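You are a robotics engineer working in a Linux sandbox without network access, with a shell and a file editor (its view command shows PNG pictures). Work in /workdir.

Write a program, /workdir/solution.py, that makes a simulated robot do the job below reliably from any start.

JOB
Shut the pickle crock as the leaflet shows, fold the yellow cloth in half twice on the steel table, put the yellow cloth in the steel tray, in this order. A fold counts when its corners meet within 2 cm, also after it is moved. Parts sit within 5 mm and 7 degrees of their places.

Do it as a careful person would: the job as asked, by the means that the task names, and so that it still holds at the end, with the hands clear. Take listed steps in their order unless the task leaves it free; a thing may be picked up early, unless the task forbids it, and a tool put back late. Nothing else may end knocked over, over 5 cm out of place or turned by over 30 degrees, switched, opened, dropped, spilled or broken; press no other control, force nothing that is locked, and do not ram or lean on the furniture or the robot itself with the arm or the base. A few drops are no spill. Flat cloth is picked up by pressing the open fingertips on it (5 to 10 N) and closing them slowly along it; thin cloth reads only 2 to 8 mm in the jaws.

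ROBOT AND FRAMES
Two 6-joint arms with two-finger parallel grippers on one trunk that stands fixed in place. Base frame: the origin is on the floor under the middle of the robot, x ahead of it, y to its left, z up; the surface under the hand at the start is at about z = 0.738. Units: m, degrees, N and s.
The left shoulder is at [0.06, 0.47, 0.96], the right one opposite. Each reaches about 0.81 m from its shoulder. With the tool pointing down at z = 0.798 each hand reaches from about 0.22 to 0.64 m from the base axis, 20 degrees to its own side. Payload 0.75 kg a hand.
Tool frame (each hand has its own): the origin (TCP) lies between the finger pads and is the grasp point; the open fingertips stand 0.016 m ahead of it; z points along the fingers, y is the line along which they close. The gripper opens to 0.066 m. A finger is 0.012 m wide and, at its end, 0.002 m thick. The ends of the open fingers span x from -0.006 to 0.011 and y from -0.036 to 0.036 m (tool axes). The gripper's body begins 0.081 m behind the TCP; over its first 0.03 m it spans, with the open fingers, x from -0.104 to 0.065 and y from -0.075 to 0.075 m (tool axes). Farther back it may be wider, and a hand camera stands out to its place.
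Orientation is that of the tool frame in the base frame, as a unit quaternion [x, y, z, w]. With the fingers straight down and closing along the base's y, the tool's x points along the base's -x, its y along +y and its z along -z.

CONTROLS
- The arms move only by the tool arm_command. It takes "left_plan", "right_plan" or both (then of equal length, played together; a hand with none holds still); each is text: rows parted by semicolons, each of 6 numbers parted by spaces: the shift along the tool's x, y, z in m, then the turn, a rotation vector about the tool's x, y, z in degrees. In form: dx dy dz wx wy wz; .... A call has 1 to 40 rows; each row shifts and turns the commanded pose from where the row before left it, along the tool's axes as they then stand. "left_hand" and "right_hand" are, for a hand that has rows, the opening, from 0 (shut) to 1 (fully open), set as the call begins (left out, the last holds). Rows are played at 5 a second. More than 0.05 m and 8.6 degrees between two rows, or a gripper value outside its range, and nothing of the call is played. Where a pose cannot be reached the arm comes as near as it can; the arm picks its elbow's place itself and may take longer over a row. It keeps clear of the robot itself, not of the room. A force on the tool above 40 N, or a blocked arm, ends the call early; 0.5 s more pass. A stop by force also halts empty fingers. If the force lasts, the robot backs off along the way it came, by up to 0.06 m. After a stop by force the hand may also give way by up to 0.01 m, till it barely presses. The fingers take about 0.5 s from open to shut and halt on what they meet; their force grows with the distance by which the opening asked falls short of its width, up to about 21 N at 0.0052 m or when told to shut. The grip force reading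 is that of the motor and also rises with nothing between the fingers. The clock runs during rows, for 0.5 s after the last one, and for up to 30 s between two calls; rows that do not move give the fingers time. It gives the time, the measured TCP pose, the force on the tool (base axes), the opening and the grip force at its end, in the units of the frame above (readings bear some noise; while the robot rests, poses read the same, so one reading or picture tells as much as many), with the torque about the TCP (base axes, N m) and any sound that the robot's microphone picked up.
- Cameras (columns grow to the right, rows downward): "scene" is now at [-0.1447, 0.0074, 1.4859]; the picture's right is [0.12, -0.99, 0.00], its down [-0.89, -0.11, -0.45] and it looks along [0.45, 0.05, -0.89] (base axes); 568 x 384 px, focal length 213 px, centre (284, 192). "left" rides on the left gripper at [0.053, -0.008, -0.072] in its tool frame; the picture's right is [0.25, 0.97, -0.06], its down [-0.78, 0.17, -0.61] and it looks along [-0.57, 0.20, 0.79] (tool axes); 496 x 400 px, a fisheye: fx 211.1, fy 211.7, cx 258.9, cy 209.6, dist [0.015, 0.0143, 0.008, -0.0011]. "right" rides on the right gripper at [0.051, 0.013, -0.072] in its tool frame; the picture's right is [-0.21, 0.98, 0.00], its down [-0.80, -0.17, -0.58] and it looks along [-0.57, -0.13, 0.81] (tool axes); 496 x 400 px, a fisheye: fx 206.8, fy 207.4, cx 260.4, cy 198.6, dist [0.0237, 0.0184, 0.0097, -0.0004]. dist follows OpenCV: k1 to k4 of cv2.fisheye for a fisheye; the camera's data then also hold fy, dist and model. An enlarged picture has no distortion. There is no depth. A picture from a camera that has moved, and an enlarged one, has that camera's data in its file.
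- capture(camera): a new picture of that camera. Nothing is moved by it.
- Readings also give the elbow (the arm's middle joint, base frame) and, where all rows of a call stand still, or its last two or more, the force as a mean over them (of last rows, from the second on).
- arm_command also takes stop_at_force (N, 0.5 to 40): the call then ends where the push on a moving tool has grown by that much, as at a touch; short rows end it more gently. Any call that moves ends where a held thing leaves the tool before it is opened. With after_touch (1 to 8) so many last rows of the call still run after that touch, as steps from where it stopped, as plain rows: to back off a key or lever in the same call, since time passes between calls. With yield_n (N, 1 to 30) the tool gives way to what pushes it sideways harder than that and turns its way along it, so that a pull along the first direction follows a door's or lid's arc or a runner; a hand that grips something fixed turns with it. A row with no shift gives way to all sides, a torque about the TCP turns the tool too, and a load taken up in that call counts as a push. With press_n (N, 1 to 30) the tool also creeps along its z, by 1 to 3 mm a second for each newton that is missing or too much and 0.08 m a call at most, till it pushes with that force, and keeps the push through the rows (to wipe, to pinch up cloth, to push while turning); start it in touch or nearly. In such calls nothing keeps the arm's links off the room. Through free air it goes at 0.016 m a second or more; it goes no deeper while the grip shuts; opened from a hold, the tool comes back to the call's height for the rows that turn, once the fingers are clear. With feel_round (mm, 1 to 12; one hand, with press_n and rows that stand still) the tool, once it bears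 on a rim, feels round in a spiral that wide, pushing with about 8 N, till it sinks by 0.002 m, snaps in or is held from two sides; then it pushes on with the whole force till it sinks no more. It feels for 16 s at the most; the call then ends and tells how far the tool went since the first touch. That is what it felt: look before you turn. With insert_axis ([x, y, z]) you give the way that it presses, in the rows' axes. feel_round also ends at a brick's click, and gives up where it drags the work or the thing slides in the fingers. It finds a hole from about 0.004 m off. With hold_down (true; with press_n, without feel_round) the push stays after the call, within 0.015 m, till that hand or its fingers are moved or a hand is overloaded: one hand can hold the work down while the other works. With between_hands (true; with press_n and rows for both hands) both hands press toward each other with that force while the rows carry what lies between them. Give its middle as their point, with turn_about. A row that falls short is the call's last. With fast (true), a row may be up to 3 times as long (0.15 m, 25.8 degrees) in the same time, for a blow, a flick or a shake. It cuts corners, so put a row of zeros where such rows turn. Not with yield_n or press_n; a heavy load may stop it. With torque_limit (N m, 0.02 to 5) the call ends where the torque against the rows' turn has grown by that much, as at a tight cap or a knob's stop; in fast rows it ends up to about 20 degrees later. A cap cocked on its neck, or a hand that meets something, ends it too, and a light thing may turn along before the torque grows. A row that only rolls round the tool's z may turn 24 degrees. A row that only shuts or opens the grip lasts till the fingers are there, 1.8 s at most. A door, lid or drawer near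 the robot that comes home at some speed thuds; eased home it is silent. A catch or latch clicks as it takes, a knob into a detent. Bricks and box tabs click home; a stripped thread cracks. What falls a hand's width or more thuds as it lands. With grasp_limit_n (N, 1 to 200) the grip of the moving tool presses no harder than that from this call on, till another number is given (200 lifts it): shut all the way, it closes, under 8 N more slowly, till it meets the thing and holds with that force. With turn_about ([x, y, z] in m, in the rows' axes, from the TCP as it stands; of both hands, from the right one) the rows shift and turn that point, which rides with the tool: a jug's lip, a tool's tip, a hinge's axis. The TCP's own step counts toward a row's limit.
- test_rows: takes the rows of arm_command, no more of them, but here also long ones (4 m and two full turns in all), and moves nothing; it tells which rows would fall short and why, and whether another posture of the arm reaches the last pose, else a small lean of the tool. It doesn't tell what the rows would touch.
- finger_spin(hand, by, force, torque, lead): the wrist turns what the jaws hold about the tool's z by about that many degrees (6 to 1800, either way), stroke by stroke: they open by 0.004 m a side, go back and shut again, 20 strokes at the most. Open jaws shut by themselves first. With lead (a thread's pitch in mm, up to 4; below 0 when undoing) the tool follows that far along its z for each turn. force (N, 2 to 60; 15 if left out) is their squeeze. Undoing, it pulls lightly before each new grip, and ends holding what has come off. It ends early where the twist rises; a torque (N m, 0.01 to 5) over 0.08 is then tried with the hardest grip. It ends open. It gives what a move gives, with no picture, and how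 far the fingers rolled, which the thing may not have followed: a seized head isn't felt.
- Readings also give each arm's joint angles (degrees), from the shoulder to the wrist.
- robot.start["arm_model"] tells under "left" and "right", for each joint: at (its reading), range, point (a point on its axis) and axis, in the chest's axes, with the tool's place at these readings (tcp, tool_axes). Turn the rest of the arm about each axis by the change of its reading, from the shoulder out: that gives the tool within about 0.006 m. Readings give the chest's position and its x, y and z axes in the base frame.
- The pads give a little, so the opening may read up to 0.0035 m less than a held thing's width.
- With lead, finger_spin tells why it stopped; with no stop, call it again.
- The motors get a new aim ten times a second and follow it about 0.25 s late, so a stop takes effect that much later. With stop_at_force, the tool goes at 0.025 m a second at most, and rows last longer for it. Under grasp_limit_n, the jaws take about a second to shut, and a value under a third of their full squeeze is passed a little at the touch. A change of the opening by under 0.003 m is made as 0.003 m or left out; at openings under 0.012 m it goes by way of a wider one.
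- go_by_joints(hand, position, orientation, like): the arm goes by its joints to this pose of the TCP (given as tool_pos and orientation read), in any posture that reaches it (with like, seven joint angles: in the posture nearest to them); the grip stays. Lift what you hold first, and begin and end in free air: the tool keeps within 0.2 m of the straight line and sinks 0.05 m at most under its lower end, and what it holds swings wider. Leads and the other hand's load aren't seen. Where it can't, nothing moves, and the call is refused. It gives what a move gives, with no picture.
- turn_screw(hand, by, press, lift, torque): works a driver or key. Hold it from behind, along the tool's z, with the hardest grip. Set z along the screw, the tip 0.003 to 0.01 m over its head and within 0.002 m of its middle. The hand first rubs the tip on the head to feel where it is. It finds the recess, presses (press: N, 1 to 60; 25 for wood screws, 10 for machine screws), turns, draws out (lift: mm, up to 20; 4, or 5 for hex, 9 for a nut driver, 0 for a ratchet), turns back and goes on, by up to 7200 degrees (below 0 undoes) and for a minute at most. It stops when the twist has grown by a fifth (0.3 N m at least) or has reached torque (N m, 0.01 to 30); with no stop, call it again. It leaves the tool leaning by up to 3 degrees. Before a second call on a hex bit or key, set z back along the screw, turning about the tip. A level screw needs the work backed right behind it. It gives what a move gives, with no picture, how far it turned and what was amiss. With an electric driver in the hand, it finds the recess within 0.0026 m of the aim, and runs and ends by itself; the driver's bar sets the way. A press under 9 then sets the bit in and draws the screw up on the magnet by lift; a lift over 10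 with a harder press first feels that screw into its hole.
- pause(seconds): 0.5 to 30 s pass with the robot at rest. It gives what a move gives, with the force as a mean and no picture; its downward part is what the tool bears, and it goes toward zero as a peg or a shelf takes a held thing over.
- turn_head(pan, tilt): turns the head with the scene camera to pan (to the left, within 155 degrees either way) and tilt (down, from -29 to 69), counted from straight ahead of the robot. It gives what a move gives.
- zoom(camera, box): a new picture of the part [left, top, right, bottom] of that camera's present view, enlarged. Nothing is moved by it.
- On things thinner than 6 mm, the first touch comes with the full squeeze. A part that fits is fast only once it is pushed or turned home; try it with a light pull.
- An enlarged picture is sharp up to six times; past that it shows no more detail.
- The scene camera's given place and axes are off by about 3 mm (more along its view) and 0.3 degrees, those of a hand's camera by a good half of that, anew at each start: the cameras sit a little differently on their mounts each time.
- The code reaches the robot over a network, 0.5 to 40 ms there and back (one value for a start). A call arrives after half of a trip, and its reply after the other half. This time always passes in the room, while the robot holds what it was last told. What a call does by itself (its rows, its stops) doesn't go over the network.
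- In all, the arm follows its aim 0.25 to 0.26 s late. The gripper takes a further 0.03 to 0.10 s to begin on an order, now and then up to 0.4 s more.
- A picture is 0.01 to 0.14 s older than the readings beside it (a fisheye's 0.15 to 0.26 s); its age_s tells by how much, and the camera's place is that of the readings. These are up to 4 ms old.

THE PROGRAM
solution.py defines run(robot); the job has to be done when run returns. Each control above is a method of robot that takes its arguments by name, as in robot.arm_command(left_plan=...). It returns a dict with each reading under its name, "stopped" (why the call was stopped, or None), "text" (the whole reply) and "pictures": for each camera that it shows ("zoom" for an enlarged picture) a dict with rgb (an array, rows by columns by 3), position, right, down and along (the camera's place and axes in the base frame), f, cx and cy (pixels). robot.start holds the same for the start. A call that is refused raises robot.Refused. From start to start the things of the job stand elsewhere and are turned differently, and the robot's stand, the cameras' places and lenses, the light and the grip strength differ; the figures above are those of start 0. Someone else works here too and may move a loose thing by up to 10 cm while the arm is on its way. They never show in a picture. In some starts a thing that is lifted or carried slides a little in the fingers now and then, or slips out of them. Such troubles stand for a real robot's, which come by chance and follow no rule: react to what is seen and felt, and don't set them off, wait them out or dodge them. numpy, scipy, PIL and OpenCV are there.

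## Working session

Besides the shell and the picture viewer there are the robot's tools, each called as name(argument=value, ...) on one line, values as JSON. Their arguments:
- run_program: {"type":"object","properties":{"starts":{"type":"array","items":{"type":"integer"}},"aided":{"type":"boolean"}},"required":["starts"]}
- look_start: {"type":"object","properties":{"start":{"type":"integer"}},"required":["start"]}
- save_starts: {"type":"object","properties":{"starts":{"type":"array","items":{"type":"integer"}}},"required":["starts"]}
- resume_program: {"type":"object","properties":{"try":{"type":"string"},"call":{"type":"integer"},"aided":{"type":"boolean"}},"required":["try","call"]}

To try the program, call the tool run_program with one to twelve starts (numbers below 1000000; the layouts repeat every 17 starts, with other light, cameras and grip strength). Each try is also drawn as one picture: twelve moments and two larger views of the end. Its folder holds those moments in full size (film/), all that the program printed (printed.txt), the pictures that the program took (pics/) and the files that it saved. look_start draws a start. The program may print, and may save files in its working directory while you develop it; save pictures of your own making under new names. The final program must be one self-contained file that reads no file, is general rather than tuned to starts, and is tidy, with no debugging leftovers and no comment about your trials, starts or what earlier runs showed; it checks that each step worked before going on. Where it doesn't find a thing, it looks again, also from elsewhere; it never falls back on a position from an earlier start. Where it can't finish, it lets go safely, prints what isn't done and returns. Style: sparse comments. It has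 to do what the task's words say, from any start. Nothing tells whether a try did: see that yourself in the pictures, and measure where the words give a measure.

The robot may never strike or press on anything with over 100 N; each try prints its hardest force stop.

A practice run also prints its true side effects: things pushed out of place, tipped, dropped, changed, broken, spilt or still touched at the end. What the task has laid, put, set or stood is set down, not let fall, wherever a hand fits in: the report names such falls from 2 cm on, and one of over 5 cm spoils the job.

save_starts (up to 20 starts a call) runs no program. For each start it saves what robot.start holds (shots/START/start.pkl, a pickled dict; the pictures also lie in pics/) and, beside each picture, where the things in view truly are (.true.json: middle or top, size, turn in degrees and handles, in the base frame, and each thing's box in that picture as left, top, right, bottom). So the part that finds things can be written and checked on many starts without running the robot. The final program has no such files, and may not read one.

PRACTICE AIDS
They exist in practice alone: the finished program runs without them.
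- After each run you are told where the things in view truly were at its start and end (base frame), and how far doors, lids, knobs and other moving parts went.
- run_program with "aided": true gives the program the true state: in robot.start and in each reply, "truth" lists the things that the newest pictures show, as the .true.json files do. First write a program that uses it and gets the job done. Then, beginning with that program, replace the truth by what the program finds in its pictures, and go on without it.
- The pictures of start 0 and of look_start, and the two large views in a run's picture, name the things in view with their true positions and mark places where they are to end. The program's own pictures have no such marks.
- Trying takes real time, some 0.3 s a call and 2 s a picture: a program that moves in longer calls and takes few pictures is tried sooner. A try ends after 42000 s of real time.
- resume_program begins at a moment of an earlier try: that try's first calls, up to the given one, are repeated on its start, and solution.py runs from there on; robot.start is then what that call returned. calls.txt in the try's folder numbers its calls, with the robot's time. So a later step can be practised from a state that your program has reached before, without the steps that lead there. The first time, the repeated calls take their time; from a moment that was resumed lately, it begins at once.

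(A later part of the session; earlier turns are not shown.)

View /workdir/v/a.png

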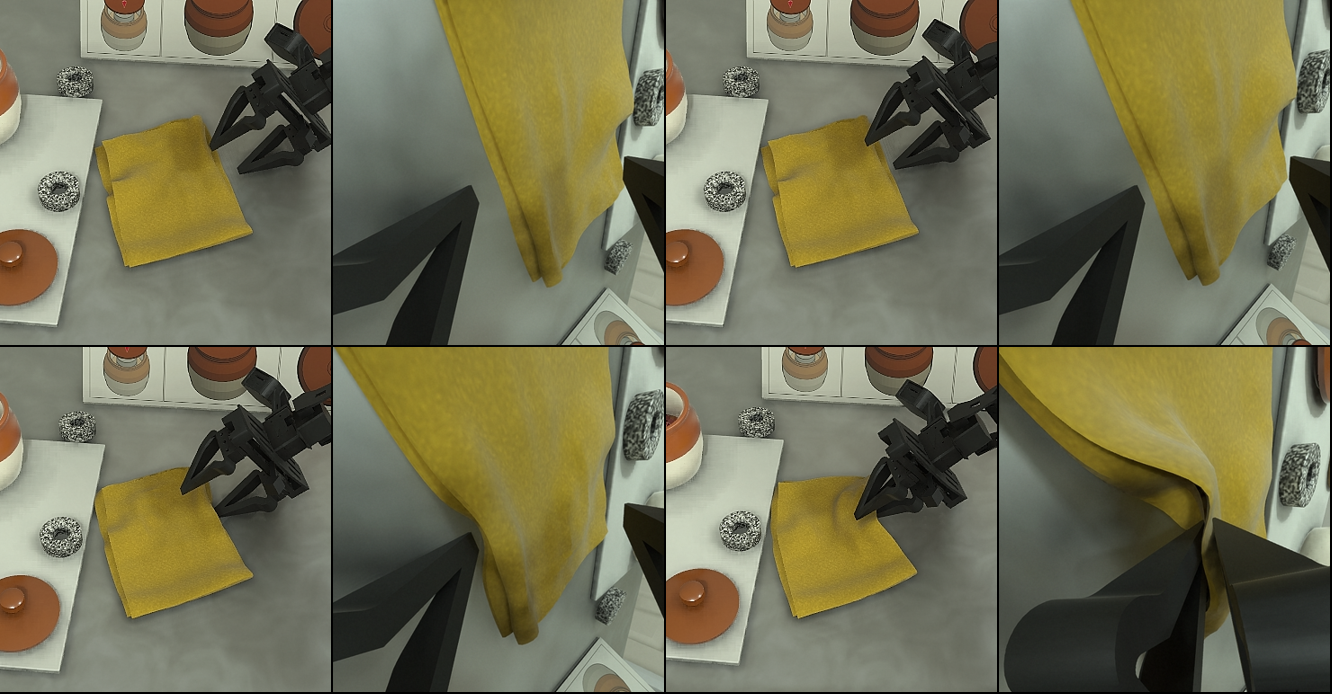

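```bash
cd /workdir; wc dev/m_*.py
```

```text
  390  2647 21818 dev/m_cloth.py
  278  1604 14510 dev/m_crock.py
   24    89   930 dev/m_main.py
  253  1409 11373 dev/m_motion.py
  140   748  7238 dev/m_scene.py
   71   375  3042 dev/m_shapes.py
  190  1120  9227 dev/m_vision.py
 1346  7992 68138 total
```

```bash
cd /workdir/dev; cat m_cloth.py; cat m_main.py
```

```text
# ---------------------------------------------------------------- the cloth

FLAT, STRIP, PACKET = np.array([(0.297, 0.397), (0.152, 0.397), (0.2, 0.155)])
LEAST_PLEAT, HEM, PIN = 0.0012, 0.04, 0.023
HAND_SPACING, SIDE_LEAN, FULL_LEAN = 0.1, 0.46, 0.55


def by_tips(tip, rot):
    """The pose that puts the fingertips' lower corners at `tip`."""
    return tip - rot.apply([0.0025 - np.clip(0.05 * rot.apply([1, 0, 0])[2], -0.0045, 0.0045), 0, TIP]), rot


def tips_of(arm):
    return 2 * arm.pos - by_tips(arm.pos, arm.rot)[0]


def least_lean(arm, tips, yaw):
    for lean in np.linspace(0, FULL_LEAN, 11):
        if all(arm.reaches(*by_tips(tip, attitude(yaw, lean)), 0.02) for tip in tips):
            break
    return attitude(yaw, lean)


def abreast(arms, tip, ahead, roll=0.0, spacing=HAND_SPACING):
    """Both hands side by side with their jaws along `ahead`, the left one at `tip`."""
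    right = np.cross(ahead, UP)
    return {arm: by_tips(tip + (arm.side < 0) * spacing * right,
                         Rot.from_rotvec(roll * right) * attitude(heading(ahead) + arm.side * np.pi / 2, -SIDE_LEAN))
            for arm in arms}


class Outline:
    """The cloth from above. Its corners run near right, far right, far left, near left."""

    def __init__(self, corners, rim):
        self.corners, self.rim, self.centre = corners, rim, corners.mean(0)
        along, across = [-0.5, 0.5, 0.5, -0.5] @ corners, [-0.5, -0.5, 0.5, 0.5] @ corners
        self.size = np.array([length(along), length(across)])
        self.yaw = heading(along + np.cross(across, UP))
        self.ahead, self.aside = direction(self.yaw), direction(self.yaw + np.pi / 2)
        self.gaps = length(rim - corners[:, None]).min(1)

    @classmethod
    def around(cls, rim):
        yaw = wrap(np.radians(cv2.minAreaRect(rim[:, :2].astype(np.float32))[2]), np.pi / 2)
        axes = Rot.from_euler("z", yaw).as_matrix()
        low, high = np.percentile(rim @ axes, [3, 97], axis=0)
        return cls(box_corners(axes @ (low + high) / 2, yaw, high - low), rim)

    def side(self, arm):
        return self.corners[[3, 2] if arm.side > 0 else [0, 1]]

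    def matches(self, size, size_within, corners_within):
        return abs(self.size - size).max() < size_within and self.gaps.max() < corners_within


def find_corners(view, corners, edges, reaches=(10, 6, 3)):
    def shifted(x):
        return corners + np.c_[x.reshape(-1, 2), np.zeros(len(corners))]

    zeros = np.zeros(2 * len(corners))
    return shifted(fit_edges([view], lambda x, _: [(*edge, "yellow") for edge in edges(shifted(x))], zeros, zeros + 0.01, reaches)[0])


def end_edges(corners):
    """The edge between two corners, given counter-clockwise, and the first bit of either side."""
    along, steps = corners[1] - corners[0], np.linspace(0.1, 1, 20)[:, None]
    out = np.cross(unit(along), UP)
    for corner, sign in zip(corners, (1, -1)):
        yield corner + sign * steps * along / 2, 0 * steps + unit(along)
        yield corner - 0.04 * steps * out, 0 * steps + sign * out


class Cloth:
    def __init__(self, bench):
        self.bench, self.body, self.eyes, self.arms = bench, bench.body, bench.eyes, bench.body.arms
        self.holding = []
        self.folds = self.misses = 0

    def view(self):
        self.bench.park()
        return self.eyes.zoom(self.bench.cloth_rim(self.eyes.zoom(WORK_AREA, 0.68)).mean(0), 0.32)

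    def outline(self, view):
        rim = self.bench.cloth_rim(view, 0.002 + 0.002 * self.folds)
        outline = Outline(find_corners(view, Outline.around(rim).corners, lambda corners: [polygon_edge(corners)]), rim)
        dbg('look', I(outline.centre[:2]), I(outline.size), round(np.degrees(outline.yaw), 1), I(outline.gaps))
        return outline

    def find_end(self, view, end):
        """The left corner at the cloth's near (-1) or far (1) end, and the way the cloth runs there."""
        rim = self.bench.cloth_rim(view, 0.003)
        corners = Outline.around(rim[end * rim[:, 0] > max(end * rim[:, 0]) - 0.08]).corners
        right, left = find_corners(view, corners[[1, 2] if end > 0 else [3, 0]], end_edges)[::end]
        return left, np.cross(unit(left - right), UP)

    def edge_miss(self, view, arm, point, out):
        """How far beyond `point` that arm's camera sees the cloth's edge."""
        steps, along = np.arange(-0.025, 0.025, 0.0005), np.cross(out, UP)
        beside_fingers = np.outer(np.linspace(0, 0.015, 9), along) * (along @ arm.rot.apply([1, 0, 0]))
        profile = np.median(sample(view.yellow, view.pixel(point + steps[:, None, None] * out + beside_fingers)), axis=1)
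        fall = -ndi.gaussian_filter1d(profile, 2, order=1)
        if fall.max() < 0.04:
            raise Setback("the cloth's edge is not where it was")
        return steps[fall.argmax()] * out

    def sight(self, arm, edges):
        """The shift between these edges, each a point and the way out, and where that arm's camera sees them."""
        view = self.eyes.zoom(np.mean([point for point, _ in edges], 0), 0.06, arm)
        return sum(self.edge_miss(view, arm, *edge) for edge in edges)

    def hover(self, goals, opening, edges):
        """Brings the hands close over their goals, lined up by their own cameras with the cloth's `edges`."""
        self.body.move({arm: [(at_height(pos + [-0.04, 0.08 * arm.side, 0], self.bench.table + 0.2), rot),
                              (pos + [0, 0.02 * arm.side, 0.1], rot), (pos + 0.05 * UP, rot)]
                        for arm, (pos, rot) in goals.items()}, 0.2, opening=opening)
        goals = {arm: (pos + 0.016 * UP - 0.003 * direction(arm.bearing(pos)), rot) for arm, (pos, rot) in goals.items()}
        self.body.settle(goals, 0.002, 1 if edges else 4)
        if edges:
            for arm in goals:
                arm.trim(-self.sight(arm, edges[arm]))
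            dbg('trim', *[I(arm.errors - arm.calibration)[14:16] for arm in goals])
            self.body.settle(goals, 0.002, 4)

    def press(self, goals, opening, force, edges=None):
        """Sets the fingertips down and rolls each hand until both of them bear alike."""
        self.hover(goals, opening, edges)
        free, rolls = {arm: (min(arm.push, 3), arm.torque / 2) for arm in goals}, {}
        for _ in range(24):
            rows = {}
            for arm, (pos, rot) in goals.items():
                push, gap, tilt = arm.push - free[arm][0], arm.pos[2] - pos[2], (rot * arm.rot.inv()).as_rotvec()
                if push > 5 and gap > 0.012 or length(tilt) > 0.15:
                    raise Setback("something is in the hand's way")
                give = length(level(pos - arm.shoulder)) ** 2 / JOINT_STIFFNESS * (UP + 0.7 * direction(arm.bearing(pos)))
                step = max(gap, 0.004) * UP if push < 1 else (force - push) * give
                if arm in rolls or push > force - 1 and length(tilt[:2]) < 0.02:
                    axis = unit(np.cross(rot.apply([0, 1, 0]), UP))
                    twist = (arm.torque - free[arm][1]) @ axis
                    roll = rolls.setdefault(arm, np.copysign(0.007, twist) * (opening > 0.01))
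                    if roll * twist < 0 or abs(tilt @ axis) > 0.11:
                        rolls[arm] = -roll / 2 if abs(twist) > 0.25 * push * opening and abs(roll) > 0.003 else 0
                    if not rolls[arm]:
                        continue
                    step, tilt = 0, rolls[arm] * axis
                rows[arm] = [(arm.aim[0] - step * k, Rot.from_rotvec(tilt * k) * arm.aim[1]) for k in (0.3, 0.7, 1, 1, 1)]
            if not rows:
                break
            self.body.send(rows)
        dbg('press', _, *[f'z{(arm.pos - pos)[2] * 1000:.0f} r{(arm.rot * rot.inv()).as_rotvec() @ unit(np.cross(rot.apply([0, 1, 0]), UP)) * 100:.0f}' for arm, (pos, rot) in goals.items()]) if opening > .01 else 0

    def pinch(self, goals, opening, force, edges=None, shift=0.0):
        """Gathers a pleat and lifts it clear of the table."""
        self.press(goals, opening, force, edges)
        self.holding = list(goals)
        widths = np.linspace(opening, 0, int(opening / 0.005))[1:]
        for width in widths:
            self.body.grip(goals, width, 1, shift / len(widths))
        for _ in range(2):
            self.body.send({arm: [(arm.reading[0] + up * UP, arm.aim[1]) for up in (0, 0.006, 0.012, 0.015, 0.015)] for arm in goals},
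                           still=True)
        dbg('pinch', np.array([arm.width for arm in goals]) * 1000, I([arm.pos[2] - goals[arm][0][2] for arm in goals]))
        if min(arm.width for arm in goals) < LEAST_PLEAT:
            raise Setback("the fingers have missed the cloth")

    def let_go(self, arms, opening):
        self.holding = []
        self.body.grip(arms, opening, 4)
        self.body.move({arm: [(arm.pos + 0.03 * UP, arm.rot), (arm.pos + [0, 0.015 * arm.side, 0.07], arm.rot)] for arm in arms}, 0.08)

    def set_down(self):
        """Lays down whatever the fingers hold, drawing it out toward the middle of the table."""
        arms = self.holding
        if arms:
            tips = np.mean([tips_of(arm) for arm in arms], 0)
            drop = max(tips[2] - self.bench.table - 0.015, 0)
            step = np.array([np.sign(0.42 - tips[0]) * np.clip(2 * drop - 0.12, 0, abs(0.42 - tips[0]) + 0.08), 0, -drop])
            self.body.send({arm: [(arm.aim[0] + k * step, arm.aim[1]) for k in np.linspace(0, 1, 20)] for arm in arms}, still=True)
            self.let_go(arms, 0.045)

    def hang_and_lay(self, goals, yaw, drop, way=1, rise=0.0):
        """Lifts the cloth until `drop` of it hangs free, and draws it out on the table away from (1) or toward the robot."""
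        middle = np.mean([pos for pos, _ in goals.values()], 0)
        near = max(self.bench.near_edge, 0.25) if way > 0 else max(self.bench.near_edge + 0.035, 0.268)
        start, end = (near, min(near + drop + 0.08, self.bench.near_edge + 0.345, 0.6))[::way]

        def poses(share, x, height):
            spin, centre = Rot.from_euler("z", -share * yaw), np.array([x, middle[1], middle[2] + height])
            for pitch in np.linspace(0, 0.6, 7):
                found = {arm: (centre + spin.apply(pos - middle), Rot.from_euler("y", -pitch) * spin * rot)
                         for arm, (pos, rot) in goals.items()}
                if all(arm.reaches(*pose, 0.02) for arm, pose in found.items()):
                    break
            return found

        def follow(*stations, **options):
            self.body.move({arm: [poses(*station)[arm] for station in stations] for arm in goals}, **options)

        raised = middle[0] + rise * drop
        follow((0, raised, drop), (0, raised + min(start - raised, 0) / 4, drop + 0.05), (1, start, drop + 0.05), speed=0.1, rest=4)
        spy('hang', round(abs(end - start) - drop, 2))
        follow((1, start, drop + 0.012), (1, end - way * (0.95 * drop - 0.02), drop - 0.018), speed=0.08)
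        follow((1, end - way * 0.025, 0.028), (1, end, 0.01), speed=0.08, rest=2)
        self.let_go(goals, 0.03)

    def spread_out(self, outline):
        """Hangs the cloth up by its straighter long edge, so that it falls open, and lays it down again."""
        corners = outline.rim[np.argmax(outline.rim @ box_corners(np.zeros(3), outline.yaw, (1, 1)).T, axis=0)]
        near, far = corners[[3, 0]], corners[[2, 1]]
        end = 1 if length(far[0] - far[1]) * (far[:, 0].max() < 0.62) - outline.gaps[[1, 2]].sum() > length(near[0] - near[1]) - outline.gaps[[0, 3]].sum() + 0.02 else -1
        left, right = far if end > 0 else near
        aside = unit(left - right)
        ahead = np.cross(aside, UP)
        goals = {arm: by_tips(corner - 0.02 * end * ahead - 0.018 * arm.side * aside,
                              attitude(heading(ahead) - arm.side * np.pi / 2, 0.5 * (end > 0)))
                 for arm, corner in zip(self.arms, (left, right))}
        self.folds = self.misses = 0
        self.pinch(goals, 0.034, 11)
        self.hang_and_lay(goals, heading(ahead), FLAT[0] - 0.035, end, -0.4 * end)

    def fold_first(self, flat):
        """Lifts the cloth by its middle line, so that the halves hang together."""
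        tips = {arm: flat.side(arm).mean(0) - 0.05 * arm.side * flat.aside + 0.001 * flat.ahead for arm in self.arms}
        goals = {arm: by_tips(tip, least_lean(arm, [tip, tip + 0.1 * UP], flat.yaw - arm.side * np.pi / 2))
                 for arm, tip in tips.items()}
        self.pinch(goals, 0.042, 11)
        self.hang_and_lay(goals, flat.yaw, FLAT[0] / 2 - 0.014)
        self.folds = 1

    def turn_strip(self, strip, near):
        """Slides the strip with a fingertip of each hand until it runs straight ahead from `near`."""
        yaw = strip.yaw + np.pi / 2 * strip.size.argmax()
        spread, turn = 0.1 * direction(yaw) + 0.035 * direction(yaw + np.pi / 2), -1.03 * yaw

        def pose(arm, share, centre):
            spin = Rot.from_euler("z", share * turn)
            tip = centre + spin.apply(arm.side * spread * (1 + 0.02 * share) - 0.02 * direction(yaw))
            lean = np.clip(2 * (length(level(tip - arm.shoulder)) - 0.32), 0.2, FULL_LEAN)
            return by_tips(tip, Rot.from_rotvec(lean * direction(arm.bearing(tip) - np.pi / 2)) * spin
                           * attitude(-0.5 * arm.side - turn / 2))

        end = np.array([near + strip.size.max() / 2, -0.01, strip.centre[2]])
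        while end[1] < 0.07 and not self.body.left.reaches(*pose(self.body.left, 1, end), 0.03):
            end[1] += 0.005
        if yaw < 0.8:
            end[1] = np.clip(strip.centre[1], end[1], end[1] + 0.03)
        turned = end - [0.06 * (yaw > 0.8), 0, 0]
        goals = {arm: pose(arm, 0, strip.centre) for arm in self.arms}
        self.press(goals, 0.004, 7)
        shares = np.linspace(0, 1, 13)[1:]
        self.body.drag({arm: [pose(arm, share, strip.centre + share * (turned - strip.centre)) for share in shares] + [pose(arm, 1, end)]
                        for arm in goals})
        self.let_go(goals, 0.004)

    def carry(self, tip, ahead, *stations, speed=0.08, rest=2, **options):
        """Takes both hands abreast through stations of (way ahead of `tip`, height over the table, roll)."""
        poses = [abreast(self.arms, at_height(tip + on * ahead, self.bench.table + up), ahead, roll, HAND_SPACING + 0.005)
                 for on, up, roll in stations]
        self.body.move({arm: [pose[arm] for pose in poses] for arm in self.arms}, speed, rest, **options)

    def take_near_end(self, corner, ahead, rim):
        """Pushes both layers of the strip's near end up into a pleat; gives the left hand's distance from the corner."""
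        right = np.cross(ahead, UP)
        notch = min((rim[(rim - corner) @ ahead < 0.003] - corner) @ right, default=0)
        inset = np.clip(notch + 0.014, 0.024, 0.03) + 0.005 * min(self.misses, 2)
        tip = at_height(corner + inset * right + (HEM / 2 - 0.002) * ahead, self.bench.table)
        self.misses += 1
        edges = {self.body.left: [(corner + inset * right, -ahead), (corner + 0.015 * ahead, -right)],
                 self.body.right: [(corner + (inset + HAND_SPACING) * right, -ahead)]}
        spy('corners', [corner])
        self.pinch(abreast(self.arms, tip, ahead, 0.035), HEM + 0.005, 12, edges, PIN * ahead)
        self.carry(tip, ahead, (0.01 + PIN, 0.055, 0))
        spy2('lifted')
        rim = self.bench.cloth_rim(self.eyes.zoom(tip + 0.05 * ahead, 0.2))
        if min((rim - tips_of(self.body.left)) @ ahead) < -0.012:
            raise Setback("the lower layer is not in the fingers")
        return inset

    def fold_second(self, inset):
        """Draws the strip within reach by the end that the hands hold, and lays that end on the far one."""
        left = self.body.left
        far = np.array([max(self.bench.near_edge + 0.01, 0.32) + PACKET[0], (2 * tips_of(left)[1] + HAND_SPACING / 2) / 3, self.bench.table])
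        self.carry(far, direction(0), (-0.26, 0.12, 0), (-0.255, 0.19, 0))
        corner, ahead = self.find_end(self.eyes.zoom(far, 0.25), 1)
        right = np.cross(ahead, UP)
        edges = [(corner + 0.025 * right, ahead), (corner - 0.02 * ahead, -right)]
        ahead = direction(0.6 * heading(ahead))
        tip = corner + (inset - 0.008) * right - (HEM - 0.002) * ahead
        spy('corners', [corner])
        self.carry(tip, ahead, (-0.15, 0.155, 0), (-0.11, 0.123, 0))
        seen = self.sight(left, edges)
        dbg('seen', I(seen)[:2], I(tips_of(left) - tip + 0.11 * ahead)[:2])
        tip = tip + seen @ right * right
        self.carry(tip, ahead, (-0.08, 0.1, 0), (-0.022, 0.05, 0), (0, 0.018, 0.1))
        self.eyes.zoom(corner, 0.06, left) #D
        spy2('over')
        self.holding, self.folds = [], 2
        for width in (0.016, 0.028, 0.04):
            self.carry(tip, ahead, (width / 2, 0.018 + width / 8, 0.25), opening=width, rest=0)
        self.carry(tip, ahead, (0.032, 0.024, 0.3), (0.032, 0.07, 0.3), speed=0.04)
        spy2('swept')
        for behind, roll in ((0.06, 0.06), (0.052, 0.03)):
            self.smooth_end(behind, roll)

    def smooth_end(self, behind, roll):
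        """One finger of each hand pins the folded cloth while the other strokes its pinched end flat."""
        corner, ahead = self.find_end(self.view(), 1)
        ahead = direction(np.clip(heading(ahead), -0.08, 0.08))
        tip = corner + 0.022 * np.cross(ahead, UP) - behind * ahead
        ends = abreast(self.arms, tip + 0.035 * ahead + 0.03 * UP, ahead, roll)
        arms = [arm for arm in self.arms if arm.reaches(*ends[arm])]
        if arms:
            self.press(abreast(arms, tip, ahead, roll), 0.004, 6)
            for width in np.linspace(0.004, FULL_OPENING, 6)[1:]:
                self.body.grip(arms, width, 2, 0.007 * ahead)
            self.let_go(arms, FULL_OPENING)
        spy2('ironed', len(arms))

    def fold(self):
        """Does the step that the cloth's outline calls for, until it lies folded twice."""
        self.set_down()
        near = max(self.bench.near_edge + 0.042, 0.268)
        for _ in range(8):
            view = self.view()
            outline = self.outline(view)
            spy('state', self.folds)
            if self.folds == 2 and outline.matches(PACKET, 0.04, 0.04):
                return
            if self.folds == 0 and outline.matches(FLAT, 0.016, 0.03):
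                self.fold_first(outline)
            elif self.folds == 1 and outline.matches(STRIP, 0.018, 0.03):
                self.turn_strip(outline, near)
            elif self.folds == 1 and outline.matches(STRIP[::-1], 0.08, 0.08):
                corner, ahead = self.find_end(view, -1)
                dbg('end', I(corner[0] - near), I(corner[0] + STRIP[0] * ahead[1] - near))
                if corner[0] + min(STRIP[0] * ahead[1], 0) > near - 0.023:
                    self.fold_second(self.take_near_end(corner, ahead, outline.rim))
                else:
                    self.turn_strip(outline, near)
            else:
                self.spread_out(outline)
        raise Setback("the cloth does not lie as it should")

    def slide_packet(self, packet, place, yaw):
        """Slides the folded cloth under the right hand's fingertips."""
        arm, start = self.body.right, at_height(packet.centre - 0.03 * packet.aside, self.bench.table + 0.004)
        end = at_height(place - 0.03 * direction(yaw + np.pi / 2), start[2])
        rot = least_lean(arm, [start + 0.05 * UP, end], packet.yaw)
        self.press({arm: by_tips(start, rot)}, FULL_OPENING, 7)
        self.body.drag({arm: [by_tips(end, Rot.from_euler("z", yaw - packet.yaw) * rot)]})
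        self.let_go([arm], FULL_OPENING)

    def draw_into_tray(self, packet, tray, yaw, shown):
        """Takes the folded cloth by its closed side and draws it over the tray's rim."""
        arm = self.body.right
        tip = at_height(packet.side(arm).mean(0) + (FULL_OPENING / 2 - 0.003) * packet.aside, self.bench.table + 0.004)
        rot = least_lean(arm, [tip, tip + 0.03 * packet.aside + 0.05 * UP], packet.yaw)
        self.pinch({arm: by_tips(tip, Rot.from_rotvec(0.06 * packet.ahead) * rot)}, FULL_OPENING, 14,
                   {arm: [(packet.side(arm).mean(0), -packet.aside)]})
        spy('grasp')
        tray, yaw, share = self.bench.fit_tray(tray, yaw)
        if share < 0.42 * shown:
            raise Setback("the steel tray has been moved")
        aside = direction(yaw + np.pi / 2)
        rot = least_lean(arm, [tray + 0.19 * aside], yaw)
        stations = (0.19, 0.012), (0.16, 0.06), (0.06, 0.055), (0, 0.03), (-0.044, 0.015)
        poses = [by_tips(tray + 0.008 * direction(yaw) + min(out, (tips_of(arm) - tray) @ aside) * aside + up * UP, rot)
                 for out, up in stations]
        self.body.move({arm: poses}, 0.06, rest=2)
        dbg('lag', I(arm.pos - poses[-1][0]))
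        self.let_go([arm], 0.04)

    def put_in_tray(self):
        self.set_down()
        for _ in range(3):
            packet = self.outline(self.view())
            tray, yaw, shown = self.bench.find_tray()
            beside = tray + 0.215 * direction(yaw + np.pi / 2)
            spy_miss('slid', I(packet.centre - beside)[:2], round(np.degrees(packet.yaw - yaw)))
            if abs((packet.centre - beside) @ direction(yaw)) < 0.02 and abs(packet.yaw - yaw) < 0.08:
                break
            self.slide_packet(packet, beside, yaw)
        self.draw_into_tray(self.outline(self.view()), tray, yaw, shown)
        view = self.view()
        tray, yaw, shown = self.bench.find_tray()
        dbg('out', I(outside(self.bench.cloth_rim(view, TRAY[2]), tray, yaw, TRAY).max()), round(shown, 2))
        if outside(self.bench.cloth_rim(view, TRAY[2]), tray, yaw, TRAY).max() > 0.02:
            raise Setback("the cloth does not lie in the tray")


# ---------------------------------------------------------------- the job

def run(robot):
    troubles = Setback, robot.Refused
    undone = ["shut the pickle crock", "fold the yellow cloth", "put the yellow cloth in the steel tray"]
    bench = Bench(robot)
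    tidying = [bench.park]
    try:
        bench.survey()
        crock, cloth = Crock(bench), Cloth(bench)
        for step, tries, let_go in ((crock.shut, 1, crock.empty_hand), (cloth.fold, 6, cloth.set_down),
                                    (cloth.put_in_tray, 4, cloth.set_down)):
            tidying = [let_go, bench.park]
            persist(step, tries)
            undone.pop(0)
    except troubles as trouble:
        print(f"Stopped: {trouble}. Not done: {', '.join(undone)}.")
        for step in tidying:
            try:
                step()
            except troubles as trouble:
                print(f"The hands may not be clear: {trouble}.")
```

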